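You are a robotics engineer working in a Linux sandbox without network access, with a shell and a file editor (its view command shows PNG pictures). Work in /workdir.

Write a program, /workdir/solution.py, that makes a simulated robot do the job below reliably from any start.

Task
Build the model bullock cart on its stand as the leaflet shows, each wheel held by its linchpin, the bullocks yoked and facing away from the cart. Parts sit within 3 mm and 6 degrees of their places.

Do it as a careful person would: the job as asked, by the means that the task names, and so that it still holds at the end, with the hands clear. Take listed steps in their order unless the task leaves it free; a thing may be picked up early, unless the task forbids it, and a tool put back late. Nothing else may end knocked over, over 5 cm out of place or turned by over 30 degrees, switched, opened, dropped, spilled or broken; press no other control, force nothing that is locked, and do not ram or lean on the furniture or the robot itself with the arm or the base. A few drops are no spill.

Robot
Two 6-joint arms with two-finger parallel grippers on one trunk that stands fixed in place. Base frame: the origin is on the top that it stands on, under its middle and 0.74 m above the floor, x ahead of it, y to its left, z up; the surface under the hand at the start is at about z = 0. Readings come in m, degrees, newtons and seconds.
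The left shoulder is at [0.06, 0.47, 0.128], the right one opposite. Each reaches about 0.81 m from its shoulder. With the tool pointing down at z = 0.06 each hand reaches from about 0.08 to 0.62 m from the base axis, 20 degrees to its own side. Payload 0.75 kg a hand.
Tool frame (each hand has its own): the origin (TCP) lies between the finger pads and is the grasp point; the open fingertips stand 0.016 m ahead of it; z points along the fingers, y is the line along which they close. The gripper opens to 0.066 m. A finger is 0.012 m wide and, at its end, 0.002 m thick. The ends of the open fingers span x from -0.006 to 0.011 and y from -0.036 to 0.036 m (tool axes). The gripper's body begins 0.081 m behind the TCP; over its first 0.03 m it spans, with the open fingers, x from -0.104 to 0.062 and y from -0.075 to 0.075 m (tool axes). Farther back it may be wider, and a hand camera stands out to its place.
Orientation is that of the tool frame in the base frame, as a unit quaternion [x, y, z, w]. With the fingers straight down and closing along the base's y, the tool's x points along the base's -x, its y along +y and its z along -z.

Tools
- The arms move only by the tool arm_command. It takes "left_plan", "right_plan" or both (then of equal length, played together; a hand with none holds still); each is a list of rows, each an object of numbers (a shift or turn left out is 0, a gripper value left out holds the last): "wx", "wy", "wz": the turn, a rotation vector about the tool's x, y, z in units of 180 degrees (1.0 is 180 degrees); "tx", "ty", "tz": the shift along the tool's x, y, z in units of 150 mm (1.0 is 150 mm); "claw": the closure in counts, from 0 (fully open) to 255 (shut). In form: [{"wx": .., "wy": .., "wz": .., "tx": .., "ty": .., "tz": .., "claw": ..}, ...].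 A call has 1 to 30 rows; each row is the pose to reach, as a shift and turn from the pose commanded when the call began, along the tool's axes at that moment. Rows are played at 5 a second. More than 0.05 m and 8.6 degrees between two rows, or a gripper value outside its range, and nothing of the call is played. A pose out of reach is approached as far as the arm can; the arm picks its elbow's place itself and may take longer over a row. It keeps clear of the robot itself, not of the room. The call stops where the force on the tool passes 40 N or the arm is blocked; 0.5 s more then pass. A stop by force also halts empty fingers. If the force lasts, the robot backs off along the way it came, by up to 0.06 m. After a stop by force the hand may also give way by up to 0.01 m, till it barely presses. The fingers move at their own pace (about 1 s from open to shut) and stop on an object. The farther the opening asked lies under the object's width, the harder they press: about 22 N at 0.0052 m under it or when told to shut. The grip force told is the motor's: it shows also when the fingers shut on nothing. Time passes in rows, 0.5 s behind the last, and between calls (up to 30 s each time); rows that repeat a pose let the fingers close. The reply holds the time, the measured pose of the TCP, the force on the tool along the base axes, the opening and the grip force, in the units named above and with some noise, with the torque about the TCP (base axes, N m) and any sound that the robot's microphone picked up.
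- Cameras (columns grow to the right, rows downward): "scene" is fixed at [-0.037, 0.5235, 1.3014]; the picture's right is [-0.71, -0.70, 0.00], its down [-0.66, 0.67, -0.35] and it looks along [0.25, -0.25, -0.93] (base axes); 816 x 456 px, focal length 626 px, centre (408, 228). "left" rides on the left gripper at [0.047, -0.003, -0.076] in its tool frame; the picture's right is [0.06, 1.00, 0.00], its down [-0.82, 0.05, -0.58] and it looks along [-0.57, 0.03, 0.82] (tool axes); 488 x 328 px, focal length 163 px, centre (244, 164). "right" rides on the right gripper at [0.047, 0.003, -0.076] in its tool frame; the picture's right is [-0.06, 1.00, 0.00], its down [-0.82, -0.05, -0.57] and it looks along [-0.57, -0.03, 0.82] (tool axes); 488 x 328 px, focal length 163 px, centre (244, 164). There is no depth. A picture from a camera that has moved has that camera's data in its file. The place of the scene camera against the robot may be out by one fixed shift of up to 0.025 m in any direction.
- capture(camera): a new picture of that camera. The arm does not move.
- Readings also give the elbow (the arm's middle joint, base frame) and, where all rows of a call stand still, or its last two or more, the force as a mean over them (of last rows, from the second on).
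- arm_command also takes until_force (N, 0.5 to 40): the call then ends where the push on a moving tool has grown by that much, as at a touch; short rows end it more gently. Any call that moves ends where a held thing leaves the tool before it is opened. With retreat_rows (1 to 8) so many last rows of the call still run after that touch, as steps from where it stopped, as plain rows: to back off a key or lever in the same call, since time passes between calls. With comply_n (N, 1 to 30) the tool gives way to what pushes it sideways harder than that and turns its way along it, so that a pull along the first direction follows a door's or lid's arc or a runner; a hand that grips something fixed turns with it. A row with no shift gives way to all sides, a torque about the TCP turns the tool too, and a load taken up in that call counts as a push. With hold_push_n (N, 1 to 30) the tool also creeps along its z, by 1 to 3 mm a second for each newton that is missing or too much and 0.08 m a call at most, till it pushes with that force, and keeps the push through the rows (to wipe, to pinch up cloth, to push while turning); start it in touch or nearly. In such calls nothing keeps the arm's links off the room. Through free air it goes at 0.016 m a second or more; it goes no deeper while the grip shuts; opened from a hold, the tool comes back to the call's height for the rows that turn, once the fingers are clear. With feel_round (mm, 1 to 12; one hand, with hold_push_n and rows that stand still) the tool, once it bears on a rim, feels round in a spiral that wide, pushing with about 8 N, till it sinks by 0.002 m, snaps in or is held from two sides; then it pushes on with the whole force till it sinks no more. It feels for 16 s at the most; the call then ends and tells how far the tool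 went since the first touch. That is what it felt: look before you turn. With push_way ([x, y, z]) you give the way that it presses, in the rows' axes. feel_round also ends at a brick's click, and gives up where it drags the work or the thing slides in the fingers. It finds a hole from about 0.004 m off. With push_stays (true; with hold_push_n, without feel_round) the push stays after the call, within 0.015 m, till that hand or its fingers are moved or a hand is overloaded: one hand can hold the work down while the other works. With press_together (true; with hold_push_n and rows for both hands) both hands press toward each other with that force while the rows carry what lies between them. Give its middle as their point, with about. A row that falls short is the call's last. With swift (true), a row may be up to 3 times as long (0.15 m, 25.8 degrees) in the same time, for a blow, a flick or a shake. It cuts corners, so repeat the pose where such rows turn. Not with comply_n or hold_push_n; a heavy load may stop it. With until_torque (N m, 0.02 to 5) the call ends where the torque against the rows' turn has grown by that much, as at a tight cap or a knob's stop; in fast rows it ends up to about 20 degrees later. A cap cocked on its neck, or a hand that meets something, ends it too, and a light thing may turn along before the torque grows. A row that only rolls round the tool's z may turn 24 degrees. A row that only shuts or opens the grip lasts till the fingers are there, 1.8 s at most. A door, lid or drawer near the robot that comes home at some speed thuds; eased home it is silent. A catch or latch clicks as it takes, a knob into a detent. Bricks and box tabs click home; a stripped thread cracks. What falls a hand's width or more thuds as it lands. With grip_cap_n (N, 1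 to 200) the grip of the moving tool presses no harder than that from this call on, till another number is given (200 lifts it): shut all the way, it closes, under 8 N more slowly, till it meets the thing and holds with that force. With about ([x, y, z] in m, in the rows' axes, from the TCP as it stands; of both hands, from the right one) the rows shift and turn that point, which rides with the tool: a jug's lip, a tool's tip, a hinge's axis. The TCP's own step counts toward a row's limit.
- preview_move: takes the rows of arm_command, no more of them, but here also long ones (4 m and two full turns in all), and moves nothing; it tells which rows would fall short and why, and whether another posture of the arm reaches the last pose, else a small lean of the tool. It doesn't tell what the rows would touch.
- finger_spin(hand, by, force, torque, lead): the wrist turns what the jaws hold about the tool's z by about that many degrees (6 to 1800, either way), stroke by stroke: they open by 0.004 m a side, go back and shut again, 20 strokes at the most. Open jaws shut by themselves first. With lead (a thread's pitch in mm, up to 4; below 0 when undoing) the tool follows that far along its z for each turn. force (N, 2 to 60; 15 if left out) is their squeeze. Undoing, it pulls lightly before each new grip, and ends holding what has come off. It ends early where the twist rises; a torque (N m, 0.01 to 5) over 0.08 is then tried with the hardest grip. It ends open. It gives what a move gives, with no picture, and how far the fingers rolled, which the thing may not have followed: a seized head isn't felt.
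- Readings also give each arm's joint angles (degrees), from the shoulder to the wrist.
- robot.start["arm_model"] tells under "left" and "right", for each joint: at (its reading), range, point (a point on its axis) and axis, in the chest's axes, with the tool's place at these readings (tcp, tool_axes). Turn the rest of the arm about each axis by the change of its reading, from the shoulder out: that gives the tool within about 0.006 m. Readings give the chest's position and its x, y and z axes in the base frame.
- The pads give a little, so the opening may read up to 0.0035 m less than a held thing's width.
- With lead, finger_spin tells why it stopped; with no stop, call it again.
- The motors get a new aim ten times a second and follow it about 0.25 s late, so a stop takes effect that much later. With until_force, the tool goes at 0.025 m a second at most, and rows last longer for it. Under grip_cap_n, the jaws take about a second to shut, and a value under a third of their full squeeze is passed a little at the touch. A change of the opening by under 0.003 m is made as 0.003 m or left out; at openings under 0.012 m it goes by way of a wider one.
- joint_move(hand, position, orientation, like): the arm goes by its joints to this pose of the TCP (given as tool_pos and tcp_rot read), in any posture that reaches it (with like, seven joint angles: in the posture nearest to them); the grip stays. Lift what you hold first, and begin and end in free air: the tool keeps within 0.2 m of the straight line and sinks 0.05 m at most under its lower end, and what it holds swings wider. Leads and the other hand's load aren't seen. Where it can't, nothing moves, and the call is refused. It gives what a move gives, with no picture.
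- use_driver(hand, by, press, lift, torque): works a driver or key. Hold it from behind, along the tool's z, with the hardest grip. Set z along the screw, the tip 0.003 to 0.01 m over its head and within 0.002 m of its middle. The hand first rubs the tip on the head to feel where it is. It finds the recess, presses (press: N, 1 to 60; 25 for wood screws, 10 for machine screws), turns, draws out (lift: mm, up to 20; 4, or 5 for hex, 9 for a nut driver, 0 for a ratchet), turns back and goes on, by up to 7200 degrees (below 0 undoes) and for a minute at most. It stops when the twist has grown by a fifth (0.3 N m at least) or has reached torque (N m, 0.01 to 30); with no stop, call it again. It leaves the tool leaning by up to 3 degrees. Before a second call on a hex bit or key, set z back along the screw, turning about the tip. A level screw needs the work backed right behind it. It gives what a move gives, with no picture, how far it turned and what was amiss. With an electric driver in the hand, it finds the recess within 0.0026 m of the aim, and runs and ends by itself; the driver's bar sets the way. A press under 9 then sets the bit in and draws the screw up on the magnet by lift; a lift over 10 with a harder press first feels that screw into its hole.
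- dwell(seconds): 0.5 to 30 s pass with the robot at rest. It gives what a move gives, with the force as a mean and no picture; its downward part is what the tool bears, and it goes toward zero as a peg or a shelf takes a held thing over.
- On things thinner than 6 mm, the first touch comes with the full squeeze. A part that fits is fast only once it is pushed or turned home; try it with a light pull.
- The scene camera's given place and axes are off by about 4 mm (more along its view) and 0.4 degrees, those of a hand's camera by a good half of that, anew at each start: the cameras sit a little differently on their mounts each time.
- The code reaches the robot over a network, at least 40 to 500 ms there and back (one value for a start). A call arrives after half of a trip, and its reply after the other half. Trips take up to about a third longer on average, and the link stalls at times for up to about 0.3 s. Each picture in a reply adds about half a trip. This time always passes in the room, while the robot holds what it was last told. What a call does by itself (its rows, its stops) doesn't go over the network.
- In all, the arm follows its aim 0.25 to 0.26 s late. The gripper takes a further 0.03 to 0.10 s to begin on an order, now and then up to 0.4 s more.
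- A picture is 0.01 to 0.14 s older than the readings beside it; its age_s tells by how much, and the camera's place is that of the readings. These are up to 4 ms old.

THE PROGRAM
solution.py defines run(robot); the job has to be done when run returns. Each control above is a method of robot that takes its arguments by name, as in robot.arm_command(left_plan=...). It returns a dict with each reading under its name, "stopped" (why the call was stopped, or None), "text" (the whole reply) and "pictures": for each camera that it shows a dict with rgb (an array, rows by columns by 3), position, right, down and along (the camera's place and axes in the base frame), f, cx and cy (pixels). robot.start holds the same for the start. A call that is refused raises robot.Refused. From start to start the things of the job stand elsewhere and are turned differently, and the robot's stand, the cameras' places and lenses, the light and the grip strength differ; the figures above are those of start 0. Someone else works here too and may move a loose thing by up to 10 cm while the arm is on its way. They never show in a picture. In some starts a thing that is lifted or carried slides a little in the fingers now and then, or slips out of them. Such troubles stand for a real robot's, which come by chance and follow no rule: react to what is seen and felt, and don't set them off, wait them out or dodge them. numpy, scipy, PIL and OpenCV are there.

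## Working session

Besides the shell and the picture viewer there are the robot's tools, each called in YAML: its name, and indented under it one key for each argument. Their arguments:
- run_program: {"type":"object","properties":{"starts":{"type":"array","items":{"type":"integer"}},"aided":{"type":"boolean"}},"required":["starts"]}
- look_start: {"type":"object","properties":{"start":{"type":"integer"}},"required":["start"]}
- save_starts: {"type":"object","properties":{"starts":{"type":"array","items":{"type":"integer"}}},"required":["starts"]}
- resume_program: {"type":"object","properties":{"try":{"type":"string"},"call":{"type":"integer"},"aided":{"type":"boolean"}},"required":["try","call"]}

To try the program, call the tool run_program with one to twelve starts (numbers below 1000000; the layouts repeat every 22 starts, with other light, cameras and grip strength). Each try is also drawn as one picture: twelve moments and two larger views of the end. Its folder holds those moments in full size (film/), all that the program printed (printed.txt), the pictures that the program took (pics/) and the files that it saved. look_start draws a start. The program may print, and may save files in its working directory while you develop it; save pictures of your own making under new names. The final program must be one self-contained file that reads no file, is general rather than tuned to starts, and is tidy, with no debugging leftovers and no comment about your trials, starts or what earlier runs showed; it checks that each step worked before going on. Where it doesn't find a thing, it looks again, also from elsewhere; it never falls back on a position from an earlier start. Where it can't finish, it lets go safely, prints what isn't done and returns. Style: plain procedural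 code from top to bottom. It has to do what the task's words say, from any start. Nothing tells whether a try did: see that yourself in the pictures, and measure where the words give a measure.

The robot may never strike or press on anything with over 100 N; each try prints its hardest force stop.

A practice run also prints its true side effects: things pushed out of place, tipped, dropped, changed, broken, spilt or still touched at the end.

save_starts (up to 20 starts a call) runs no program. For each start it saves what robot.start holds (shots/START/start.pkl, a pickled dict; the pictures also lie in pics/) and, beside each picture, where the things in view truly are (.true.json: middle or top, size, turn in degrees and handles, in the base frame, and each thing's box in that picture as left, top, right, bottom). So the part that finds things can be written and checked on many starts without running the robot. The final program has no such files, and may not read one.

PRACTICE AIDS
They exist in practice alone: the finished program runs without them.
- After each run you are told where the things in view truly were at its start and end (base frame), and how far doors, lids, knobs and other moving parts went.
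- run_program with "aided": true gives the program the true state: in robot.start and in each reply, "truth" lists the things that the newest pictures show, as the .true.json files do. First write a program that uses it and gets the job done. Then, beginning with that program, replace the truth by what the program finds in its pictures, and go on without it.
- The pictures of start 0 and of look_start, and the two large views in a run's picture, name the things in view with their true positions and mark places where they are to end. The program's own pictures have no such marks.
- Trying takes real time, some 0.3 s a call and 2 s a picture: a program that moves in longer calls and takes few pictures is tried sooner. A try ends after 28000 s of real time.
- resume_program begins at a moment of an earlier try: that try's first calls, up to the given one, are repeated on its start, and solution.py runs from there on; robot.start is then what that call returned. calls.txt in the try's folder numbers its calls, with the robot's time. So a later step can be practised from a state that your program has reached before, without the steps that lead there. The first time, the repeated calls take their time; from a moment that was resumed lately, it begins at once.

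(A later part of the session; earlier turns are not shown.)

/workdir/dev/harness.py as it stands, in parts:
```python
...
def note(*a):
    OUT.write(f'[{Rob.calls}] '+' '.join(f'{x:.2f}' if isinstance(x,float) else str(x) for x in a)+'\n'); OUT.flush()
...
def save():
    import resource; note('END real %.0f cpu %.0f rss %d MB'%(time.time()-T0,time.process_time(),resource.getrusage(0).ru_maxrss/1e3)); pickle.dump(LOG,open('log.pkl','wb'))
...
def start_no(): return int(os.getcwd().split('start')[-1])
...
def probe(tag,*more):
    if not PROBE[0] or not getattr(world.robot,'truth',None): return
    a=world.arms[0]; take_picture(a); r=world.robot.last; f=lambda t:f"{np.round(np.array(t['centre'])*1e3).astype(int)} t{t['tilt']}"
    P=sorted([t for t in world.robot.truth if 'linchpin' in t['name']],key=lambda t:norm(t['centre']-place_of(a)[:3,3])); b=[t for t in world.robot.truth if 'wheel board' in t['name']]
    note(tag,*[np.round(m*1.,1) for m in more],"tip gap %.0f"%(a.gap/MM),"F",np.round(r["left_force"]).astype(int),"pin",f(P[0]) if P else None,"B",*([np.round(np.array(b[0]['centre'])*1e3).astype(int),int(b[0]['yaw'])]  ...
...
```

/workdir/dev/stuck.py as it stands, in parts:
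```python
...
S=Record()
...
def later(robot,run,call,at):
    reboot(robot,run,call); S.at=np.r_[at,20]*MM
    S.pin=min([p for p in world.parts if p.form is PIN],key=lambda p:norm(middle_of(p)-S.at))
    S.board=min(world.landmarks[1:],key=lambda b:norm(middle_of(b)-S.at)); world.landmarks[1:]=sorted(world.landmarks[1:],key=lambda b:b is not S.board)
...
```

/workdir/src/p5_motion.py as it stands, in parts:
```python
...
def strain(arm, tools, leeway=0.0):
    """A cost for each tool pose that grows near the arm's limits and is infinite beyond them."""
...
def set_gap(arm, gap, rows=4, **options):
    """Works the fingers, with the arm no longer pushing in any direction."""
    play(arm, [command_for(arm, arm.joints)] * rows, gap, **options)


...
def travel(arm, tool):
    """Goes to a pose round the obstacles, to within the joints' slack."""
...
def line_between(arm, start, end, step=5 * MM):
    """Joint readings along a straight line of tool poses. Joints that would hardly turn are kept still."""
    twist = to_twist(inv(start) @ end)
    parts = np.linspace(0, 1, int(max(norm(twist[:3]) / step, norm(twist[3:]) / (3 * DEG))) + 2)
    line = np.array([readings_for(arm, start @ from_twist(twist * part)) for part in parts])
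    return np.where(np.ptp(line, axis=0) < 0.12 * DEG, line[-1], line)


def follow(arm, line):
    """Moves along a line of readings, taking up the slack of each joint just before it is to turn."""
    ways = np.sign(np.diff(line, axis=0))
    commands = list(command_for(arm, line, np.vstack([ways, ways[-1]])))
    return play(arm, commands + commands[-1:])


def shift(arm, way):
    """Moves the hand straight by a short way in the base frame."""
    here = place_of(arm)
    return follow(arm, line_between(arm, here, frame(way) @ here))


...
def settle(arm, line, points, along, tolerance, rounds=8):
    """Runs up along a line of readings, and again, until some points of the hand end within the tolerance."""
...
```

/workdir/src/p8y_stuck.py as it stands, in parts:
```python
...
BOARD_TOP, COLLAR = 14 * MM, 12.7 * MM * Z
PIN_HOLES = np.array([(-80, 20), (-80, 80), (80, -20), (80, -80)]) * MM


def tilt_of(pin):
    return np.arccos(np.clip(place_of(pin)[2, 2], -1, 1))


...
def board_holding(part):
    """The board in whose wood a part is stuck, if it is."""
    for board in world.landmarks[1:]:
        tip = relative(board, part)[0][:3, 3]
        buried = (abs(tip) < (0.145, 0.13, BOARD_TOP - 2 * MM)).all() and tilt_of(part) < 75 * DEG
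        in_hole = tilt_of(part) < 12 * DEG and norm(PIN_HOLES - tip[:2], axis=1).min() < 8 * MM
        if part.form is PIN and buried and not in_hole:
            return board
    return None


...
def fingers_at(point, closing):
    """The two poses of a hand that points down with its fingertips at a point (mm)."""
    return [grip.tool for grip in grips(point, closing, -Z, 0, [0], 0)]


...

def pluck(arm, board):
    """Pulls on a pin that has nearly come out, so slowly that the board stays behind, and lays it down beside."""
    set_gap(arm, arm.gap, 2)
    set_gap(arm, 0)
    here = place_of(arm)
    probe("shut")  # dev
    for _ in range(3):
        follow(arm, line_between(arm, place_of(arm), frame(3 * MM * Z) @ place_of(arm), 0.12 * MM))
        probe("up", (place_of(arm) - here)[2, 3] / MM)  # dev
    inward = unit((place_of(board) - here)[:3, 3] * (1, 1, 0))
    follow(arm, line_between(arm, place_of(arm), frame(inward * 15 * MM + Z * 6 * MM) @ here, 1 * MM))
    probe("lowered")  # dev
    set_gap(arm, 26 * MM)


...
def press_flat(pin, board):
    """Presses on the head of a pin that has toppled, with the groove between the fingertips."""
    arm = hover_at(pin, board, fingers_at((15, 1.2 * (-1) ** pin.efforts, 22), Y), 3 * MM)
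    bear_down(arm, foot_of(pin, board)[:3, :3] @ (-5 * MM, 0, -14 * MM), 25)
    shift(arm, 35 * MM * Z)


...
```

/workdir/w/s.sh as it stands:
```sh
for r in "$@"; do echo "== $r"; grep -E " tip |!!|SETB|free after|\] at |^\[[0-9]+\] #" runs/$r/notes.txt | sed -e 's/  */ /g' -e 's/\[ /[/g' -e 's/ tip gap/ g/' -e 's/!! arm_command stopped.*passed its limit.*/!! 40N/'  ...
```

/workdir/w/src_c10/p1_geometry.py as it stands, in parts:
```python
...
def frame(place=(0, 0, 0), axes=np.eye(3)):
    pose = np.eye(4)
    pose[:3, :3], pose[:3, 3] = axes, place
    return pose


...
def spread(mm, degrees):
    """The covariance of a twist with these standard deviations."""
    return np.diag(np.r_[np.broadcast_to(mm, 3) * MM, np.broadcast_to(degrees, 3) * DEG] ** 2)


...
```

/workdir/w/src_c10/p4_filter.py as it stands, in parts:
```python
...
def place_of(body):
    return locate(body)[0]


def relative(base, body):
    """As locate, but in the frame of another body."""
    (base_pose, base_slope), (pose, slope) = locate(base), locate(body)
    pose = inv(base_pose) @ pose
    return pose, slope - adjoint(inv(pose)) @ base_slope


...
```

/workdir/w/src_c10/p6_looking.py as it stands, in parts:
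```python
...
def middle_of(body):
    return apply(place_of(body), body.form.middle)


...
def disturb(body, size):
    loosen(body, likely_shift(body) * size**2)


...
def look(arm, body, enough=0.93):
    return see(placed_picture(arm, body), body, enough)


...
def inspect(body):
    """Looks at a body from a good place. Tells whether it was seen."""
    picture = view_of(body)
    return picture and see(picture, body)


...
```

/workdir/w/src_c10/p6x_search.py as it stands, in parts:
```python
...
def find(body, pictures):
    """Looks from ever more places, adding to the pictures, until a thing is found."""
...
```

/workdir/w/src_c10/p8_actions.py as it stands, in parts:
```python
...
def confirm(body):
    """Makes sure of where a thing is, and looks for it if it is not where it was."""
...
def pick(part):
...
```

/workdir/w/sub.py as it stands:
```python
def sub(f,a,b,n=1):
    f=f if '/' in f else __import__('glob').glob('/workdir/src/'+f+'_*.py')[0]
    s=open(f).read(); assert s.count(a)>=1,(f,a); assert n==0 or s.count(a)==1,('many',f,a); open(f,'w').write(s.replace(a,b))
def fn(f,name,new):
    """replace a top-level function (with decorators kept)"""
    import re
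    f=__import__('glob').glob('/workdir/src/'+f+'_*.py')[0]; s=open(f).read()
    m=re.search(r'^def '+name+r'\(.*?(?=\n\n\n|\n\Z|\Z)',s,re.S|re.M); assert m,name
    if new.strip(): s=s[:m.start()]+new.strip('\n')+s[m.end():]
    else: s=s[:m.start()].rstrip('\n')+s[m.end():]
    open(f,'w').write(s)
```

resume_program:
  try: "042_start14"
  call: 133
  aided: true

```text
start 14: the program crashed; ended at 965 s after 236 calls; force stops 0; side effects: cart pin is still touched; picture: runs/092_start14/film.png
truly, at the start (base frame, m): cart stand middle [0.327, 0.197, 0.04], turned -91.0 degrees; cart wheel middle [0.393, 0.521, 0.044], turned 1.0 degrees; brass linchpin middle [0.236, 0.608, 0.006], turned -137.0 degrees; cart side rail middle [0.403, -0.085, 0.026], turned -88.0 degrees; cart wheel middle [0.394, 0.446, 0.044], turned 1.0 degrees; brass linchpin middle [0.217, 0.465, 0.02], turned 97.0 degrees; cart side rail middle [0.406, -0.14, 0.026], turned -88.0 degrees; white toy bullock middle [0.384, 0.366, 0.047], turned -89.0 degrees; black toy bullock middle [0.401, -0.025, 0.047], turned -88.0 degrees; cart bed middle [0.333, 0.037, 0.035], turned -88.0 degrees; cart yoke middle [0.254, -0.096, 0.027], turned -88.0 degrees; green peg doll middle [0.254, 0.395, 0.025], turned -89.0 degrees; cart body board middle [0.332, -0.043, 0.011], turned -88.0 degrees; green cloth middle [0.388, -0.278, 0.024], its own corners [[0.388, -0.267, 0.001], [0.304, -0.326, 0.002], [0.439, -0.246, 0.033], [0.515, -0.295, 0.001]], 17% lying open; cart leaflet middle [0.61, 0.19, 0.133], turned -90.0 degrees; cart wheel board middle [0.334, 0.445, 0.007], turned -89.0 degrees
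truly, at the end (base frame, m): cart stand middle [0.327, 0.197, 0.04], turned -91.0 degrees; cart wheel middle [0.393, 0.241, 0.057], turned 178.0 degrees; brass linchpin middle [0.236, 0.608, 0.006], turned -137.0 degrees; cart side rail middle [0.403, -0.085, 0.026], turned -88.0 degrees; cart wheel middle [0.392, 0.152, 0.057], turned 179.0 degrees; brass linchpin middle [0.376, 0.122, 0.152], turned 41.0 degrees; cart side rail middle [0.406, -0.14, 0.026], turned -88.0 degrees; white toy bullock middle [0.381, 0.373, 0.047], turned -91.0 degrees; black toy bullock middle [0.401, -0.025, 0.047], turned -88.0 degrees; cart bed middle [0.333, 0.037, 0.035], turned -88.0 degrees; cart yoke middle [0.254, -0.096, 0.027], turned -88.0 degrees; green peg doll middle [0.253, 0.404, 0.025], turned -95.0 degrees; yellow plug middle [0.259, -0.434, 0.02], turned -90.0 degrees; yellow plug middle [0.259, -0.392, 0.02], turned -90.0 degrees; green plug middle [0.259, -0.476, 0.02], turned -90.0 degrees; green plug middle [0.259, -0.518, 0.02], turned -90.0 degrees
[217] looking for right linchpin
Traceback (most recent call last):
  File "solution.py", line 4, in run
    try: trial(robot,rounds=7)
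         ~~~~~^^^^^^^^^^^^^^^^
  File "/workdir/dev/stuck.py", line 168, in trial
    confirm(pin); b=board_holding(pin)
    ~~~~~~~^^^^^
  File "/workdir/src/p8_actions.py", line 32, in confirm
    find(body, [])
    ~~~~^^^^^^^^^^
  File "/workdir/src/p6x_search.py", line 208, in find
    raise Defeat("the %s is nowhere to be seen" % body.name)
lib.Defeat: the right linchpin is nowhere to be seen
```

resume_program:
  try: "042_start1"
  call: 131
  aided: true

```text
start 1: the program ran to its end; ended at 456 s after 200 calls; force stops 0; side effects: cart pin is still touched; picture: runs/093_start1/film.png
truly, at the start (base frame, m): cart stand middle [0.306, 0.19, 0.04], turned -95.0 degrees; cart wheel middle [0.405, 0.525, 0.044], turned 0.0 degrees; brass linchpin middle [0.215, 0.528, 0.023], turned -164.0 degrees; cart side rail middle [0.396, -0.107, 0.026], turned -94.0 degrees; cart wheel middle [0.405, 0.45, 0.044], turned 0.0 degrees; brass linchpin middle [0.194, 0.403, 0.006], turned -180.0 degrees; cart side rail middle [0.392, -0.162, 0.026], turned -94.0 degrees; white toy bullock middle [0.394, 0.37, 0.047], turned -90.0 degrees; black toy bullock middle [0.399, -0.047, 0.047], turned -94.0 degrees; cart bed middle [0.339, 0.022, 0.035], turned -94.0 degrees; cart yoke middle [0.246, -0.102, 0.027], turned -94.0 degrees; green peg doll middle [0.219, 0.594, 0.021], turned -124.0 degrees; cart body board middle [0.329, -0.057, 0.011], turned -94.0 degrees; green cloth middle [0.388, -0.278, 0.024], its own corners [[0.388, -0.267, 0.001], [0.304, -0.326, 0.002], [0.439, -0.246, 0.033], [0.515, -0.295, 0.001]], 17% lying open; cart leaflet middle [0.603, 0.222, 0.133], turned -92.0 degrees; cart wheel board middle [0.345, 0.45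, 0.007], turned -90.0 degrees
truly, at the end (base frame, m): cart stand middle [0.306, 0.19, 0.04], turned -95.0 degrees; cart wheel middle [0.375, 0.228, 0.057], turned 175.0 degrees; brass linchpin middle [0.143, 0.57, 0.034], turned -145.0 degrees; cart side rail middle [0.396, -0.107, 0.026], turned -94.0 degrees; cart wheel middle [0.367, 0.139, 0.057], turned -5.0 degrees; brass linchpin middle [0.194, 0.403, 0.006], turned -180.0 degrees; cart side rail middle [0.392, -0.162, 0.026], turned -94.0 degrees; white toy bullock middle [0.39, 0.359, 0.047], turned -93.0 degrees; black toy bullock middle [0.399, -0.047, 0.047], turned -94.0 degrees; cart bed middle [0.339, 0.022, 0.035], turned -94.0 degrees; cart yoke middle [0.246, -0.102, 0.027], turned -94.0 degrees; green peg doll middle [0.219, 0.594, 0.021], turned -124.0 degrees; yellow plug middle [0.259, -0.434, 0.02], turned -90.0 degrees; yellow plug middle [0.259, -0.392, 0.02], turned -90.0 degrees; green plug middle [0.259, -0.476, 0.02], turned -90.0 degrees; green plug middle [0.259, -0.518, 0.02], turned -90.0 degrees
[211] free after 2 [144.82 569.84   7.57] 90.06
[266] free after 3 [144.47 570.08   6.65] 90.30
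```

```bash
cd /workdir; sh w/s.sh 092_start14 093_start1 | grep -v hover
```

```text
== 092_start14
[137] # stuck [-115.66 21.71 0.68] 0.31
[149] off g 21 F [0 -1 0] pin [220 464 20] t23 B [336 444 7] -89
[152] found [219.4 463.8 18.8] 21.00 g 21 F [7 0 -1] pin [221 464 20] t25 B [336 444 7] -89
[154] # stuck [-122.83 22.65 2.86] 27.36
[167] down g 25 F [-5 1 21] pin [224 468 20] t45 B [335 447 7] -90
[170] hold 1.00 [-124.2 23. 5.1] 42.00 g 25 F [-5 1 22] pin [223 467 20] t42 B [335 447 7] -90
[173] hold 1.00 [-124.5 22.8 4.6] 41.10 g 25 F [-6 1 23] pin [222 468 20] t40 B [335 447 7] -90
[176] hold 1.00 [-124.6 23. 4. ] 39.00 g 25 F [-7 0 22] pin [222 468 20] t38 B [336 447 7] -90
[179] hold 1.00 [-124.5 22.6 3.6] 36.30 g 25 F [-6 1 22] pin [221 468 20] t36 B [336 447 7] -90
[181] off g 25 F [0 0 -6] pin [222 468 20] t37 B [336 447 7] -90
[184] found [220.3 467.6 18.7] 39.20 g 25 F [-5 2 -1] pin [222 468 20] t40 B [335 447 7] -90
[186] # stuck [-125.49 21.32 2.95] 41.12
[208] down g 3 F [2 -1 8] pin [220 476 19] t80 B [334 453 7] -91
[210] off g 3 F [0 -2 -6] pin [220 477 54] t80 B [334 453 7] -91
[213] found [220.5 480.6 17.6] 43.80 g 3 F [-6 -3 0] pin [229 488 39] t99 B [334 453 7] -91
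== 093_start1
[137] # stuck [-129.3 77.92 4.51] 0.74
[150] off g 21 F [1 0 -1] pin [217 527 20] t25 B [346 449 7] -90
[153] found [218.3 524.7 18.1] 13.30 g 21 F [10 3 -3] pin [217 527 20] t26 B [346 449 7] -90
[155] # stuck [-136.44 78.38 2.42] 23.99
[167] down g 25 F [-4 -1 18] pin [217 527 21] t26 B [346 449 7] -90
[170] hold 1.00 [-136.5 77.9 4.5] 26.60 g 25 F [-3 -2 19] pin [218 527 22] t26 B [346 449 7] -90
[173] hold 1.00 [-135.1 78.6 5.6] 25.30 g 25 F [-4 -1 19] pin [218 527 24] t25 B [346 449 7] -90
[176] hold 1.00 [-133.8 78.2 7.2] 24.10 g 25 F [-3 0 19] pin [219 528 26] t23 B [346 449 7] -90
[179] hold 1.00 [-132.9 79.6 8.4] 22.70 g 25 F [-4 0 18] pin [219 528 27] t22 B [346 449 7] -90
[182] hold 1.00 [-132.7 79.5 8.8] 22.00 g 25 F [-3 -2 19] pin [220 528 27] t22 B [346 449 7] -90
[185] hold 1.00 [-132.2 79.2 8.7] 21.70 g 25 F [-3 -2 17] pin [220 528 27] t21 B [346 449 7] -90
[188] hold 1.00 [-132.2 79.6 9. ] 22.00 g 25 F [-2 -1 18] pin [220 529 27] t21 B [346 449 7] -90
[191] shut g 8 F [2 0 3] pin [220 528 28] t15 B [346 447 7] -91
[193] up 1.80 g 8 F [1 0 -6] pin [220 528 31] t3 B [344 442 8] -93
[195] up 4.70 g 6 F [-1 1 -7] pin [220 528 35] t2 B [345 441 7] -93
[197] up 7.70 g 6 F [1 2 -6] pin [220 528 39] t2 B [345 441 7] -93
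[199] lowered g 6 F [-6 -2 -1] pin [234 519 36] t2 B [345 441 7] -93
[202] off g 25 F [0 0 -8] pin [144 572 6] t90 B [345 441 7] -93
[209] found [145.5 570.1 9.8] 90.10 g 25 F [1 -1 5] pin [144 572 6] t90 B
[211] free after 2 [144.82 569.84 7.57] 90.06
[262] !! arm_command None t: 415.0 left hand out of reach, approached as far as the arm can: row 6 (row 6: the arm would meet
[264] # SETB the left arm was stopped near its goal
[266] free after 3 [144.47 570.08 6.65] 90.30
[327] at grip [0.29 -0.46 0.04 0.67 -0.31 0.18]
[331] picked g 36 F [0 0 -8] pin [143 570 34] t90 B
```

```bash
cd /workdir; grep -n "PIN = \|BOARD = \|WHEEL = " -A3 src/p2_shapes.py; cat src/p6_looking.py | sed -n 1,208p; grep -n "def later" -A12 dev/stuck.py; grep -n "CHECKPOINT" runs/093_start1/notes.txt runs/091_start17/notes.txt runs/090_start8/notes.txt runs/092_start14/notes.txt
```

```text
26:BOARD = shape(("pine", box(-140, 140, -130, 130, 0, 14)))
27-LEAFLET = shape(("white", apply(turn(Y, 35.8 * DEG), box(-2, 0, -240, 240, 0, 326))))
28:WHEEL = shape(
29-    ("red", lathe([(10.4, -10), (10.4, 10)]), lathe([(5.3, -10), (5.3, 10)])),
30-    ("tyre", lathe([(40, -4), (40, 4)], corners=48), lathe([(33, -4), (33, 4)], corners=48)),
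31-    ("", lathe([(32, -1.5), (32, 1.5)])))
32:PIN = shape(
33-    ("brass", lathe([(0.5, 0), (1.15, 2.2), (1.15, 12.7)])),
34-    ("brass", lathe([(2.75, 12.7), (2.75, 19.9)])),
35-    ("brass", lathe([(2.9, 19.9), (6, 23), (6, 34.1), (3.1, 37.1)])))


# ---------------------------------------------------------------- looking

MOUNTS = {"left": from_twist([0.04705, -0.0027, -0.0752, -0.48996, -0.46076, 1.45931]),
          "right": from_twist([0.04705, 0.0028, -0.0766, -0.46829, -0.49793, 1.57509])}
MOUNT_DOUBT, READING_DOUBT = spread(2, 0.3), np.diag((np.array([1.5, 1, 1, 4, 1.2, 1.5]) * DEG) ** 2)
CLEAR_RAY = unit(np.array([-0.2, 0, 1]))


def upright(x, y, z, heading=0):
    """A tool pose with the fingers down."""
    return frame((x, y, z)) @ turn(Z, heading * DEG) @ turn(Y, np.pi)


def set_up(robot):
    world.robot, world.chance, world.doubt = robot, np.random.default_rng(1), np.zeros((0, 0))
    world.bodies, world.things, world.arms = [], [], []
    world.floor, world.span, world.knocks, world.uneven = 0, (-1, 1), 0, cKDTree([(0, 0)])
    for side, s in zip(SHOULDER, SIDES):
        arm = new_body(side, None, frame(), WOBBLE)
        arm.side, arm.held, arm.bound_for, arm.home = side, None, [], upright(0.27, 0.42 * s, 0.2)
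        arm.joints, arm.offsets, arm.lag, arm.run_ups = np.zeros(6), np.zeros(6), np.zeros((2, 6)), 0
        arm.offset_slot = new_states(READING_DOUBT)
        arm.camera = new_body(side + " camera", None, MOUNTS[side], MOUNT_DOUBT, arm)
        world.arms.append(arm)
    take_readings(robot.start)
    for arm, other in zip(world.arms, world.arms[::-1]):
        arm.other = other
        renew_command(arm)
        arm.lens = as_picture(arm, robot.start["pictures"][arm.side])


def new_thing(name, form, twins=(frame(),), rests=[(0, 0, 0)]):
    body = new_body(name, form, frame(), spread(1, 1))
    body.known, body.cover, body.twins = False, skin(form), np.array(twins)
    body.rests = resting_poses(form, body.twins, rests)
    world.things.append(body)
    return body


def put(body, pose, doubt, parent=None):
    """Forgets where a thing was and takes it to be at this pose, with a doubt given in the base's axes."""
    world.doubt[body.slot], world.doubt[:, body.slot] = 0, 0
    body.pose, body.parent, body.known = pose, parent, True
    loosen(body, own_doubt(body, doubt, frame(middle_of(body))))


def postures():
    return [(arm.joints, arm.form) for arm in world.arms]


def as_picture(arm, shot):
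    return Record(arm=arm, postures=postures(), rgb=np.ascontiguousarray(shot["rgb"], np.uint8), f=shot["f"],
                  centre=np.array([shot["cx"], shot["cy"]]) - 0.5)


def take_picture(arm):
    return as_picture(arm, world.robot.capture(camera=arm.side)["pictures"][arm.side])


def own_hand(arm):
    """The hand as it blocks the view of its own camera."""
    return arm.form, inv(arm.camera.pose)


def middle_of(body):
    return apply(place_of(body), body.form.middle)


def share_in_view(picture, body):
    """The share of a body that is in the picture and not behind the fingers."""
    points = apply(relative(picture.arm.camera, body)[0], body.cover[::7, :3])
    return (in_frame(picture, pixels(picture, points)) & ~hidden(*own_hand(picture.arm), points)).mean()


SLID, JOGGED, SLIPPED = spread((2.5, 2.5, 0), (0, 0, 1.2)), spread(1.5, 3), spread((1.3, 0.4, 1.3), (1.3, 4, 1.3))
ROCKING = adjoint(frame(7.7 * MM * Z)) @ np.r_[0, 0, 0, 5 * DEG * Y]


def likely_shift(body):
    """The doubt of a body that was disturbed. A held one mostly slides down between the pads."""
    if body.form is PIN and body.parent is world.stand:
        return spread((0.15, 0.15, 0.8), 0.4) + np.outer(ROCKING, ROCKING)
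    if body.parent in world.arms:
        tool = place_of(body.parent)
        down = np.r_[tool[2, :3] * (1, 0, 1) * 2 * MM, 0, 0, 0]
        return own_doubt(body, SLIPPED + np.outer(down, down), tool @ frame((TIP - 5 * Z) * MM))
    return own_doubt(body, SLID if body in world.landmarks else JOGGED, frame(middle_of(body)))


def disturb(body, size):
    loosen(body, likely_shift(body) * size**2)


def is_sound(fit):
    return bool(fit.count >= 15 and fit.surprise < 45 and fit.support > max(0.5, 0.48 - 0.55 * fit.evidence))


def outdoes(fit, other):
    """Whether a fit from farther afield is so much better that the body must have moved."""
    margin = 0.025 + 0.4 / len(fit.edges.uv) ** 0.5
    return fit.score > other.score + margin and (fit.support > other.support + 0.03 or not is_sound(other))


def see(picture, body, enough=0.93):
    """Fits a body, farther afield till enough of its outline is borne out, and takes that in. None: not in view."""
    best, extra = None, 0
    for wider in (0, 1, 3.5):
        fit = fit_body(picture, body, likely_shift(body) * wider**2)
        if fit and (not best or outdoes(fit, best)):
            best, extra = fit, likely_shift(body) * wider**2
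        if not best or is_sound(best) * (1 if best.merit > 0.72 else best.support) >= enough:
            break
    good = best and is_sound(best)
    log_fit(picture, body, best, good, extra)
    if good:
        loosen(body, extra)
        take_fit(picture, body, best)
        body.misses = 0
    elif best and best.edges.weight.sum() > 40:
        body.misses += 1
    return good


def placed_picture(arm, body):
    """A new picture for a body, with the camera placed by the landmarks and by the hand that holds the body."""
    picture = take_picture(arm)
    for mark in world.landmarks + [world.bed] * world.bed.done:
        if mark.known and mark is not body:
            see(picture, mark, 0.6 if mark.form is BOARD else 0.85)
    if body is arm.other.held:
        see(picture, arm.other, 0)
    return picture


def look(arm, body, enough=0.93):
    return see(placed_picture(arm, body), body, enough)


def views_of(arm, point, distances, steepest, flattest):
    """Tool poses, the easiest first, from which the camera looks past the fingers at a point."""
    chance, count = world.chance, 2500
    angles = np.c_[chance.uniform(0, 360, count), 180 - chance.uniform(steepest, flattest, count),
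                   chance.uniform(0, 360, count)]
    tools = np.tile(frame(), (count, 1, 1))
    tools[:, :3, :3] = Rotation.from_euler("ZYZ", angles, degrees=True).as_matrix()
    seen_at = arm.camera.pose[:3, 3] + CLEAR_RAY * chance.uniform(*distances, (count, 1))
    tools[:, :3, 3] = point - (tools[:, :3, :3] @ seen_at[..., None])[..., 0]
    costs = strain(arm, tools) + 0.25 * abs(joints_at(arm.side, tools) - arm.joints).max(1)
    costs[norm((tools[:, :3, 3] - SHOULDER[arm.side])[:, :2], axis=1) < 0.17] = np.inf
    order = np.argsort(costs)[:min(200, np.isfinite(costs).sum())]
    scene = obstacles(arm=arm.other if arm.other.held else None)
    order = order[room(scene, tools[order], load_balls(arm), 0.02) > 16 * MM]
    return tools[order], costs[order]


def view_gain(arm, tool, body, ahead):
    """How much a picture from this pose would tell of a body, once that and its holder have moved ahead."""
    view = inv(tool @ arm.camera.pose)
    others = [other for other in world.things if other.known and other is not body]
    blockers = [own_hand(arm)] + [(other.form, view @ place_of(other)) for other in others]
    if arm.other.held:
        blockers.append((arm.other.form, view @ ahead @ place_of(arm.other)))
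    edges = outline(arm.lens, body.form, view @ ahead @ place_of(body), blockers)
    weight = edges.weight.copy()
    for other in set(others) & set(world.parts) - {getattr(body, "base", None)}:
        weight[hidden(other.form, view @ place_of(other), edges.points * 3)] *= 0.15
    doubt = world.doubt[body.slot, body.slot] + 0.03 * likely_shift(body)
    return np.linalg.slogdet(np.eye(6) + 5 * doubt @ (edges.slope.T * weight) @ edges.slope)[1]


def good_views(arm, body, distances, ahead=frame()):
    """The tool poses from which an empty hand's camera would learn most about a body."""
    tools, costs = (column[:45] for column in views_of(arm, apply(ahead, middle_of(body)), distances, 10, 100))
    gains = np.array([view_gain(arm, tool, body, ahead) for tool in tools])
    useful = np.flatnonzero(gains > 2)
    note("views", arm.side, body.name, len(useful), len(tools), float(gains.max(initial=0)), distances)
    return tools[useful[np.argsort(1.5 * costs[useful] - gains[useful])[:3]]]


def free_arms(point):
    """The arms that hold nothing, the nearest to a point first."""
    return sorted((arm for arm in world.arms if not arm.held), key=lambda arm: norm(point - SHOULDER[arm.side]))


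def view_of(body):
    """A picture of a body from a good place, if a free hand can get to one."""
    near = 0.1 + 0.5 * body.form.radius
    for distances, arm in itertools.product(((near, near + 0.06), (0.2, 0.3)), free_arms(middle_of(body))):
        tools = good_views(arm, body, distances)
        if len(tools) and not arm.other.held:
            park(arm.other)
        if travel_to_any(arm, tools):
            return placed_picture(arm, body)
    return None


def inspect(body):
    """Looks at a body from a good place. Tells whether it was seen."""
    picture = view_of(body)
    return picture and see(picture, body)


def vagueness(body, base, points):
    """The largest standard deviation of some points of a body against a base."""
    slopes = [adjoint(frame(-point))[:3] @ relative(base, body)[1] for point in points]
    return max(np.linalg.eigvalsh(slope @ world.doubt @ slope.T)[-1] for slope in slopes) ** 0.5
101:def later(robot,run,call,at):
102-    reboot(robot,run,call); S.at=np.r_[at,20]*MM
103-    S.pin=min([p for p in world.parts if p.form is PIN],key=lambda p:norm(middle_of(p)-S.at))
104-    S.board=min(world.landmarks[1:],key=lambda b:norm(middle_of(b)-S.at)); world.landmarks[1:]=sorted(world.landmarks[1:],key=lambda b:b is not S.board)
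105-def tap(sign,tilt,c,down,forward,gap=4,across=False,step=2,lean=0,ahead=2):
106-    a=world.arms[0]; bx,by=axes_of_board(sign); F=frame(c,np.c_[bx,by,Z])
107-    u=lambda t:np.array([np.sin(t*DEG),0,np.cos(t*DEG)]); n=lambda t:np.array([np.cos(t*DEG),0,-np.sin(t*DEG)])
108-    rim=15.6*u(tilt)-np.sqrt(36-gap**2/4)*n(tilt)+X*ahead
109-    R=np.c_[Y,X,-Z] if across else np.c_[-X,Y,-Z]*(sign,sign,1)
110-    def T(d): return F@frame((rim-Z*d+X*forward*max(d,0))*MM)@turn(Y,lean*DEG)@frame(np.zeros(3),R)@frame(-TIP*MM)
111-    put(S.pin,F@turn(Y,tilt*DEG)@frame(np.array([0,0,-18.5])*MM),spread(1,2))
112-    set_gap(a,gap*MM)
113-    if norm(place_of(a)[:3,3]-T(-25)[:3,3])>.02 or place_of(a)[:3,0]@T(0)[:3,0]<.9: travel(a,T(-30))
runs/093_start1/notes.txt:6:[137] CHECKPOINT 137 stuck real 7
runs/093_start1/notes.txt:21:[155] CHECKPOINT 155 stuck real 24
runs/093_start1/notes.txt:43:[188] CHECKPOINT 188 risen real 59
runs/093_start1/notes.txt:59:[211] CHECKPOINT 211 free real 82
runs/093_start1/notes.txt:67:[266] CHECKPOINT 266 free real 118
runs/093_start1/notes.txt:81:[331] CHECKPOINT 331 end real 140
runs/091_start17/notes.txt:3:[139] CHECKPOINT 139 stuck real 89
runs/091_start17/notes.txt:15:[154] CHECKPOINT 154 stuck real 102
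runs/091_start17/notes.txt:28:[170] CHECKPOINT 170 stuck real 116
runs/091_start17/notes.txt:40:[185] CHECKPOINT 185 stuck real 128
runs/091_start17/notes.txt:52:[200] CHECKPOINT 200 stuck real 140
runs/091_start17/notes.txt:76:[237] CHECKPOINT 237 risen real 184
runs/091_start17/notes.txt:92:[260] CHECKPOINT 260 free real 208
runs/091_start17/notes.txt:102:[270] CHECKPOINT 270 free real 235
runs/091_start17/notes.txt:116:[283] CHECKPOINT 283 end real 250
runs/090_start8/notes.txt:3:[133] CHECKPOINT 133 stuck real 87
runs/090_start8/notes.txt:16:[149] CHECKPOINT 149 stuck real 103
runs/090_start8/notes.txt:36:[180] CHECKPOINT 180 risen real 140
runs/090_start8/notes.txt:52:[203] CHECKPOINT 203 free real 163
runs/090_start8/notes.txt:66:[216] CHECKPOINT 216 end real 173
runs/092_start14/notes.txt:3:[137] CHECKPOINT 137 stuck real 77
runs/092_start14/notes.txt:17:[154] CHECKPOINT 154 stuck real 90
runs/092_start14/notes.txt:32:[179] CHECKPOINT 179 risen real 115
runs/092_start14/notes.txt:39:[186] CHECKPOINT 186 stuck real 120
```

```bash
cd /workdir; cat src/p6x_search.py; grep -n "def probe" -A14 dev/*.py
```

```text
# ---------------------------------------------------------------- finding things

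WORK_AREA = np.array([(0.08, -0.34), (0.56, 0.72)])
SPOTS = np.array([(x, y, 0.02) for k, y in enumerate(np.linspace(-0.22, 0.62, 7)) for x in (0.21, 0.38)[::(-1) ** k]])
# The boards raise or sink what lies on them by about this much from a middle height.
SUPPORT = 10 * MM


def resting_poses(form, twins, rests):
    """The distinct ways in which a shape may lie on a level top, with its middle over the origin."""
    poses = []
    for rest, spin in itertools.product(rests, ROUND):
        axes = spin @ from_twist(np.r_[0, 0, 0, rest] * DEG)
        if all(abs((axes @ twins - other)[:, :3, :3]).max((1, 2)).min() > 0.01 for other in poses):
            lowest = apply(axes, form.corners)[:, 2].min()
            poses.append(frame(-apply(axes, form.middle) * (1, 1, 0) - lowest * Z) @ axes)
    return poses


def rays_through(picture, uv):
    return np.c_[(uv - picture.centre) / picture.f, np.ones(len(uv))]


def places_by_colour(picture, body, height, size):
    """Places at a height that the picture shows near the body's chief colour, where nothing known has it."""
    camera = place_of(picture.arm.camera)
    mask = likeness(picture, body.form.solids[0].paint, 0.7) > 0.5
    rays = rays_through(picture, np.c_[columns, rows])
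    ways = rays @ camera[:3, :3].T
    reach = (camera[2, 3] / np.maximum(-ways[:, 2], 0.01))[:, None]
    spots = (camera[:3, 3] + ways * reach)[:, :2]
    free = np.flatnonzero(((spots > WORK_AREA[0] - 0.05) & (spots < WORK_AREA[1] + 0.05)).all(1))
    for other in world.arms + world.things:
        if other.known and (other.form is body.form or other not in world.landmarks):
            free = free[~hidden(other.form, inv(camera) @ place_of(other), (rays * reach)[free], 2.5 / picture.f)]
    mask = np.zeros(mask.shape, np.uint8)
    mask[rows[free], columns[free]] = 1
    step = int(np.clip(size / 9, 1, 6))
    rows, columns = np.nonzero(cv2.dilate(mask, np.ones((int(0.7 * size) | 1,) * 2))[::step, ::step])
    ways = unit(rays_through(picture, step * np.c_[columns, rows])) @ camera[:3, :3].T
    places = camera[:3, 3] + ways * ((camera[2, 3] - height) / np.maximum(-ways[:, 2], 0.01))[:, None]
    near = norm(places - camera[:3, 3], axis=1) < 0.3 + 4 * body.form.radius
    return places[near & ((places[:, :2] > WORK_AREA[0]) & (places[:, :2] < WORK_AREA[1])).all(1)]


def tossed_poses(part):
    """Some of the ways in which a part that fell may lie, leaning on other things or on top of them."""
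    chance, poses = world.chance, []
    for rest in chance.choice(part.rests, 150):
        middle = apply(rest, part.form.middle)
        lean = from_twist(np.r_[0, 0, 0, chance.normal(size=3) * chance.uniform(5, 35) * DEG])
        poses.append(frame(middle + chance.choice([0.01, 0.03, 0.07]) * Z) @ lean @ frame(-middle) @ rest)
    return poses


def sightings(picture, body, rests):
    """A few poses, well apart, at which a picture may show a thing that rests in one of some ways."""
    camera, form, found = place_of(picture.arm.camera), body.form, []
    view, floor = inv(camera), SUPPORT * (body in world.parts)
    heights = np.round([apply(rest, form.middle)[2] for rest in rests], 3)
    for height in set(heights):
        size = picture.f * form.radius / max(camera[2, 3] - max(height - 0.04, 0), 0.05)
        blur = int(np.clip(size / 12 + 0.5, 1, 5))
        places = places_by_colour(picture, body, floor + height, size) - height * Z
        cells = np.unique(np.round(unit(places - camera[:3, 3])[:, :2] / 0.35), axis=0, return_inverse=True)[1].ravel()
        for cell, rest in itertools.product(set(cells), np.array(rests)[heights == height]):
            here = places[cells == cell]
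            edges = outline(picture, form, view @ frame(here.mean(0)) @ rest, [own_hand(picture.arm)])
            if len(edges.uv) > 15:
                moves = np.tile(frame(), (len(here), 1, 1))
                moves[:, :3, 3] = (here - here.mean(0)) @ camera[:3, :3]
                scores = (merits(picture, thinned(edges, 100), moves, blur) - CHANCE_MERIT) * edges.weight.sum() ** 0.25
                found += [(scores[k], frame(here[k]) @ rest) for k in np.argsort(-scores)[:3]]
    poses, corners, apart = [], form.corners[::len(form.corners) // 8], 0.45 * form.radius
    for _, pose in sorted(found, key=lambda pair: -pair[0]):
        if all(norm(apply(pose, corners) - apply(other, corners), axis=1).max() > apart for other in poses):
            poses.append(pose)
        if len(poses) == 5:
            break
    return poses


def recall(postures):
    """Puts the arms, in thought, as they were when a picture was taken."""
    for arm, (joints, form) in zip(world.arms, postures):
        set_joints(arm, joints)
        arm.form = form


def put_at_rest(body, pose, lean, mm, degrees):
    tilt, sunk = (lean, 6 + 0.6 * lean) if body in world.parts else (0.05, 0.3)
    put(body, pose, spread((mm, mm, sunk), (tilt, tilt, degrees)))


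@lru_cache(300)
def guesses(picture, body, lean):
    """The best sightings of a thing in a picture, each with its fit; lean is how many degrees off level it may lie."""
    recall(picture.postures)
    found = []
    for pose in sightings(picture, body, body.rests if lean < 10 else tossed_poses(body)):
        put_at_rest(body, pose, lean, 3 + 0.04 * body.form.radius / MM, max(lean, 6))
        fit = fit_body(picture, body) if share_in_view(picture, body) > 0.55 else None
        if fit and fit.evidence > -0.4:
            found.append(Record(picture=picture, pose=pose, fit=fit, promise=fit.evidence * fit.merit + 1))
    return sorted(found, key=lambda guess: -guess.promise)[:3]


def try_out(body, guess, pictures, lean):
    """Takes a guess for true and follows it through the other pictures. Gives the evidence of each."""
    recall(guess.picture.postures)
    put_at_rest(body, guess.pose, lean, 40, 20)
    take_fit(guess.picture, body, guess.fit)
    loose, evidence, shown = body in world.parts, [guess.fit.evidence], []
    for picture in pictures:
        recall(picture.postures)
        share, distance = share_in_view(picture, body), norm(middle_of(body) - place_of(picture.arm.camera)[:3, 3])
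        if picture is not guess.picture and share > (0.6 if loose else 0.3) and distance < 0.3 + 3 * body.form.radius:
            shown.append((distance / share, picture))
    for _, picture in sorted(shown, key=itemgetter(0))[:4 if loose else 11]:
        recall(picture.postures)
        fit = fit_body(picture, body)
        if fit:
            evidence.append(fit.evidence)
            if is_sound(fit) and (loose or fit.merit > 0.6):
                take_fit(picture, body, fit)
    log_try(body, guess, evidence)
    return np.array(evidence)


def beliefs():
    return world.doubt.copy(), [dict(vars(body)) for body in world.bodies]


def believe(doubt, bodies):
    world.doubt = doubt.copy()
    for body, values in zip(world.bodies, bodies):
        vars(body).update(values)


def is_double(body):
    """Whether a thing has been put where another one of its kind is."""
    for other in world.things:
        if other.form is body.form and other.known and other is not body:
            apart = cKDTree(body.cover[:, :3]).query(apply(relative(body, other)[0], other.cover[:, :3]))[0]
            return (apart < 2.5 * MM + 0.03 * body.form.radius).mean() > 0.3
    return False


def identify(body, pictures, lean):
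    """Puts a thing where some pictures bear out that it is. Failing that, gives the places worth a closer look."""
    now, before, trials = postures(), beliefs(), []
    found = [guess for picture in pictures for guess in guesses(picture, body, lean)]
    for guess in sorted(found, key=lambda guess: -guess.promise)[:8 if body in world.parts else 4]:
        believe(*before)
        evidence = try_out(body, guess, pictures, lean) - 9 * is_double(body)
        guess.promise = 0.85 * min(guess.promise, evidence.sum() + 1)
        trials.append(Record(evidence=evidence, place=middle_of(body), beliefs=beliefs()))
    trials.sort(key=lambda trial: -trial.evidence.sum())
    best = np.sort(trials[0].evidence)[::-1] if trials else []
    sure = len(best) > 1 and best[0] > 1 and best[1] > 0.5 and best.mean() > 0.4
    believe(*(trials[0].beliefs if sure else before))
    body.known, body.disputed = sure, sure and best[-1] < -1.5
    note("identify", body.name, body.known, best, trials[0].place / MM if trials else "")
    recall(now)
    return [trial.place for trial in trials if trial.evidence.sum() > 0]


def pictures_of(point, arms, distance):
    """A picture of a point from above, with the first of some arms that gets there."""
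    for arm in arms:
        with suppress(Setback):
            tools = views_of(arm, point, (distance, distance + 0.04), 0, 40)[0][:25]
            if len(tools):
                park(arm.other)
            if travel_to_any(arm, world.chance.permutation(tools)[:3]):
                return [take_picture(arm)]
    return []


def keep_above_the_unknown():
    heights = [apply(rest, body.form.corners)[:, 2].max() for body in world.landmarks + world.parts
               for rest in body.rests if not body.known]
    world.floor = max(heights, default=0) + SUPPORT


def find(body, pictures):
    """Looks from ever more places, adding to the pictures, until a thing is found."""
    body.known, looked, last = False, [-9 * Z], np.clip(middle_of(body), (*WORK_AREA[0], 0), (*WORK_AREA[1], 0.05))
    keep_above_the_unknown()
    for attempt in range(60):
        hunches = identify(body, pictures, (2, 6, 12)[attempt % 3] if attempt > 3 and body in world.parts else 2)
        if body.known:
            break
        hunches = [hunch for hunch in hunches if (norm(looked - hunch, axis=1) < 0.02).sum() < 3]
        if hunches and attempt % 4 < 3:
            point, distance = hunches[0], world.floor + 0.1
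        else:
            spots = np.vstack([last, SPOTS])
            visits = (norm(spots[:, None] - looked, axis=2) < 1e-6).sum(1)
            point, distance = spots[np.argmin(0.3 * visits + norm(spots - last, axis=1))], 0.2
        looked.append(point)
        pictures += pictures_of(point, free_arms(point), distance)
    world.floor, body.misses = 0, 0
    if not body.known:
        raise Defeat("the %s is nowhere to be seen" % body.name)


def forget():
    """Drops what earlier pictures told, except how the finished parts sit."""
    world.doubt *= np.kron(np.eye(len(world.doubt) // 6), np.ones((6, 6)))
    for arm in world.arms:
        arm.offsets, arm.camera.pose = np.zeros(6), MOUNTS[arm.side]
        world.doubt[arm.offset_slot, arm.offset_slot] = READING_DOUBT
        world.doubt[arm.camera.slot, arm.camera.slot] = MOUNT_DOUBT
    for body in world.things:
        body.known = body in world.parts and body.done


def tour():
    """Pictures of the whole table from both hands, whose cameras first measure their own fingers."""
    keep_above_the_unknown()
    pictures = []
    for arm in world.arms:
        for gap in (20 * MM, FULL_GAP):
            set_gap(arm, gap)
            picture = take_picture(arm)
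            see(picture, arm, 0)
        pictures.append(picture)
    left, right = world.arms
    for arm, spots in ((right, SPOTS[SPOTS[:, 1] < 0.25][::-1]), (left, SPOTS[SPOTS[:, 1] > 0.05])):
        for spot in spots:
            pictures += pictures_of(spot, [arm], 0.23)
    return pictures


def survey():
    """Finds the stand, the boards and the loose parts. If the pictures disagree, a thing has moved: it starts anew."""
    for _ in range(3):
        forget()
        pictures = tour()
        for mark in world.landmarks:
            find(mark, pictures)
        if not any(mark.disputed for mark in world.landmarks):
            break
        say("survey disputed")
    # The leaflet leans away behind all three, and other things lie to either side of them.
    corners = np.vstack([apply(place_of(mark), mark.form.corners) for mark in world.landmarks])
    world.span = corners[:, 1].min() - 0.02, corners[:, 1].max() + 0.06
    put(world.leaflet, frame((corners[:, 0].max() + 0.01, middle_of(world.stand)[1], 0)), spread(1, 1))
    for part in sorted(world.parts, key=lambda part: -part.form.radius):
        if not part.done:
            find(part, pictures)
    # Where the parts lie now, the boards have slots and rests.
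    taken = [apply(place_of(part), part.cover[:, :3])[:, :2] for part in world.parts]
    world.uneven = cKDTree(np.vstack(taken + [world.uneven.data]))
dev/harness.py:141:def probe(tag,*more):
dev/harness.py-142-    if not PROBE[0] or not getattr(world.robot,'truth',None): return
dev/harness.py-143-    a=world.arms[0]; take_picture(a); r=world.robot.last; f=lambda t:f"{np.round(np.array(t['centre'])*1e3).astype(int)} t{t['tilt']}"
dev/harness.py-144-    P=sorted([t for t in world.robot.truth if 'linchpin' in t['name']],key=lambda t:norm(t['centre']-place_of(a)[:3,3])); b=[t for t in world.robot.truth if 'wheel board' in t['name']]
dev/harness.py-145-    note(tag,*[np.round(m*1.,1) for m in more],"tip gap %.0f"%(a.gap/MM),"F",np.round(r["left_force"]).astype(int),"pin",f(P[0]) if P else None,"B",*([np.round(np.array(b[0]['centre'])*1e3).astype(int),int(b[0]['yaw'])] if b else []))
dev/harness.py-146-lib.probe=probe
```

```bash
cd /workdir; python3 - <<'E'
import sys; sys.path.insert(0,'w')
from sub import *
sub('p8y','''(80, -80)]) * MM
''','''(80, -80)]) * MM
WHEEL_SLOT = np.array([58, 1]) * MM
''')
sub('p8y','''        if part.form is PIN and buried and not in_hole:''','''        in_slot = (abs(abs(tip[:2]) - WHEEL_SLOT) < (40 * MM, 7 * MM)).all()
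        if part.form is PIN and buried and not in_hole and not in_slot:''')
fn('p8y','pluck','''
def pluck(arm):
    """Pinches a pin that has nearly come out and pulls on it, so slowly that the board stays behind."""
    set_gap(arm, arm.gap, 2)
    set_gap(arm, 0)
    probe("shut")  # dev
    for _ in range(3):
        follow(arm, line_between(arm, place_of(arm), frame(3 * MM * Z) @ place_of(arm), 0.12 * MM))
        probe("up")  # dev
    shift(arm, 25 * MM * Z)


def lay_in_slot(arm, pin, board):
    """Lets a pin down from the fingertips into an empty wheel slot, where it cannot roll away."""
    def tool(height):
        tools = place_of(board) @ frame(slot) @ fingers_at((0, 0, height), Y)
        return tools[strain(arm, tools).argmin()]

    slot = np.r_[WHEEL_SLOT * np.sign(relative(board, pin)[0][1, 3]), BOARD_TOP]
    pin.known = False
    disturb(board, 3)
    try:
        for height in (90, 30):
            travel(arm, tool(height))
            look(arm, board)
        settle(arm, line_between(arm, tool(25), tool(13)), FINGERTIPS, 0.3, 0.8 * MM, 4)
        probe("over")  # dev
        follow(arm, line_between(arm, tool(13), tool(3), 3 * MM))
        probe("lowered")  # dev
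    finally:
        set_gap(arm, 15 * MM)
        put(pin, place_of(board) @ frame(slot - 10 * MM * Z), spread(2, 2))
''')
sub('p8y','        pluck(arm, board)\n','        pluck(arm)\n        lay_in_slot(arm, pin, board)\n')
sub('p8y','''(-5 * MM, 0, -14 * MM), 25)
''','''(-5 * MM, 0, -14 * MM), 25)
    set_gap(arm, 20 * MM)
''')
E
cat >> dev/stuck.py <<'E'
def from_risen(robot,run,call,at):
    later(robot,run,call,at); pin=S.pin; board=S.board; arm=world.arms[0]
    pluck(arm); lay_in_slot(arm,pin,board); probe('open'); shift(arm,35*MM*Z); probe('off'); disturb(board,3); disturb(pin,2)
    if not inspect(pin): find(pin,[])
    probe('found',middle_of(pin)/MM,tilt_of(pin)/DEG); confirm(pin); note('# holding',bool(board_holding(pin)),relative(board,pin)[0][:3,3]/MM); pick(pin); probe('picked')
E
cat > solution.py <<'E'
import sys; sys.path.insert(0,'/workdir/dev')
from stuck import *
def run(robot):
  n=start_no()
  try: from_risen(robot,*{1:('093_start1',188,(220,528)),17:('091_start17',237,(212,527)),8:('090_start8',180,(317,524))}[n])
  finally: save()
E
grep -n "def reboot" -A22 dev/harness.py
```

```text
112:def reboot(robot,run,call):
113-    """state of a checkpoint, without running the job"""
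114-    keep=lib.renew_command; lib.renew_command=lambda a:None
115-    _set_up(Record(start=pickle.load(open('/workdir/shots/0/start.pkl','rb')))); lib.renew_command=keep; world.robot=Rob(robot); list_things()
116-    restore(pickle.load(open(f'/workdir/runs/{run}/cp{call}.pkl','rb'))); Rob.calls=call
117-    return {b.name:b for b in world.bodies}
118-def quick(robot,sides=('left',)):
119-    """calibrate from the truth with a few pictures"""
120-    set_up(Rob(robot)); list_things(); init_truth(); world.floor=.09
121-    for a,pts in zip(world.arms,([(.38,.2),(.38,.42),(.25,.55),(.25,.35)],[(.4,-.02),(.36,-.17),(.22,-.08),(.3,.12)])):
122-        if a.side not in sides: continue
123-        for gap in (.02,.066): set_gap(a,gap); see(take_picture(a),a,0)
124-        park(a.other)
125-        for p in pts:
126-            V,c=views_of(a,np.r_[p,.02],(.24,.29),0,35); travel_to_any(a,V[:5]); placed_picture(a,None if 0 else a.camera); init_truth()
127-    world.floor=0
128-    return {b.name:b for b in world.bodies}
129-def tr(*names):
130-    return ' | '.join(f"{t['name'][-8:]} {np.round(np.array(t['centre'])*1e3)} t{t.get('tilt')} y{t.get('yaw')}" for t in world.robot.truth if any(n in t['name'] for n in names))
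131-def drop_test(robot,names,seed=0):
132-    """let go of some parts in mid-air, once each, to practise finding them again"""
133-    ch=np.random.default_rng(seed); todo={n:ch.choice(['show','aim']) for n in names}; _show,_aim=lib.show,lib.aim
134-    def drop(arm,part,phase):
```

resume_program:
  try: "093_start1"
  call: 188
  aided: true

```text
start 1: the program ran to its end; ended at 405 s after 42 calls; force stops 0; side effects: cart pin is still touched; picture: runs/094_start1/film.png
truly, at the start (base frame, m): cart stand middle [0.306, 0.19, 0.04], turned -95.0 degrees; cart wheel middle [0.405, 0.525, 0.044], turned 0.0 degrees; brass linchpin middle [0.215, 0.528, 0.023], turned -164.0 degrees; cart side rail middle [0.396, -0.107, 0.026], turned -94.0 degrees; cart wheel middle [0.405, 0.45, 0.044], turned 0.0 degrees; brass linchpin middle [0.194, 0.403, 0.006], turned -180.0 degrees; cart side rail middle [0.392, -0.162, 0.026], turned -94.0 degrees; white toy bullock middle [0.394, 0.37, 0.047], turned -90.0 degrees; black toy bullock middle [0.399, -0.047, 0.047], turned -94.0 degrees; cart bed middle [0.339, 0.022, 0.035], turned -94.0 degrees; cart yoke middle [0.246, -0.102, 0.027], turned -94.0 degrees; green peg doll middle [0.219, 0.594, 0.021], turned -124.0 degrees; cart body board middle [0.329, -0.057, 0.011], turned -94.0 degrees; green cloth middle [0.388, -0.278, 0.024], its own corners [[0.388, -0.267, 0.001], [0.304, -0.326, 0.002], [0.439, -0.246, 0.033], [0.515, -0.295, 0.001]], 17% lying open; cart leaflet middle [0.603, 0.222, 0.133], turned -92.0 degrees; cart wheel board middle [0.345, 0.45, 0.007], turned -90.0 degrees
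truly, at the end (base frame, m): cart stand middle [0.306, 0.19, 0.04], turned -95.0 degrees; cart wheel middle [0.375, 0.228, 0.057], turned 175.0 degrees; brass linchpin middle [0.387, 0.438, 0.045], turned 98.0 degrees; cart side rail middle [0.396, -0.107, 0.026], turned -94.0 degrees; cart wheel middle [0.367, 0.139, 0.057], turned -5.0 degrees; brass linchpin middle [0.194, 0.403, 0.006], turned -180.0 degrees; cart side rail middle [0.392, -0.162, 0.026], turned -94.0 degrees; white toy bullock middle [0.39, 0.361, 0.047], turned -93.0 degrees; black toy bullock middle [0.399, -0.047, 0.047], turned -94.0 degrees; cart bed middle [0.339, 0.022, 0.035], turned -94.0 degrees; cart yoke middle [0.246, -0.102, 0.027], turned -94.0 degrees; green peg doll middle [0.219, 0.594, 0.021], turned -124.0 degrees; cart wheel board middle [0.345, 0.443, 0.007], turned -93.0 degrees; yellow plug middle [0.259, -0.434, 0.02], turned -90.0 degrees; yellow plug middle [0.259, -0.392, 0.02], turned -90.0 degrees; green plug middle [0.259, -0.476, 0.02], turned -90.0 degrees
```

```bash
cd /workdir; sh w/s.sh 094_start1 | grep -v hover
```

```text
== 094_start1
[191] shut g 8 F [4 5 0] pin [221 528 28] t15 B [347 448 7] -91
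[193] up g 7 F [1 1 -7] pin [218 528 31] t2 B [344 443 8] -93
[195] up g 6 F [-1 0 -8] pin [220 529 35] t1 B [345 443 7] -93
[197] up g 6 F [1 0 -7] pin [219 529 39] t1 B [345 443 7] -93
[206] over g 6 F [2 -1 5] pin [403 441 42] t2 B [345 443 7] -93
[208] lowered g 6 F [2 0 4] pin [401 441 33] t2 B [345 443 7] -93
[210] open g 14 F [10 -1 0] pin [401 440 22] t8 B [345 443 7] -93
[212] off g 14 F [0 0 -8] pin [388 436 20] t90 B [345 443 7] -93
[215] found [381.5 433. 19.8] 33.20 g 14 F [11 -1 -1] pin [388 436 20] t90 B [345 443 7] -93
[217] # holding True [57.96 -8.31 8.28]
[226] at grip [-1.65 -0.64 0.17 -1.11 2.11 0.86]
[230] picked g 11 F [0 0 -4] pin [387 438 45] t87 B [345 443 7] -93
```

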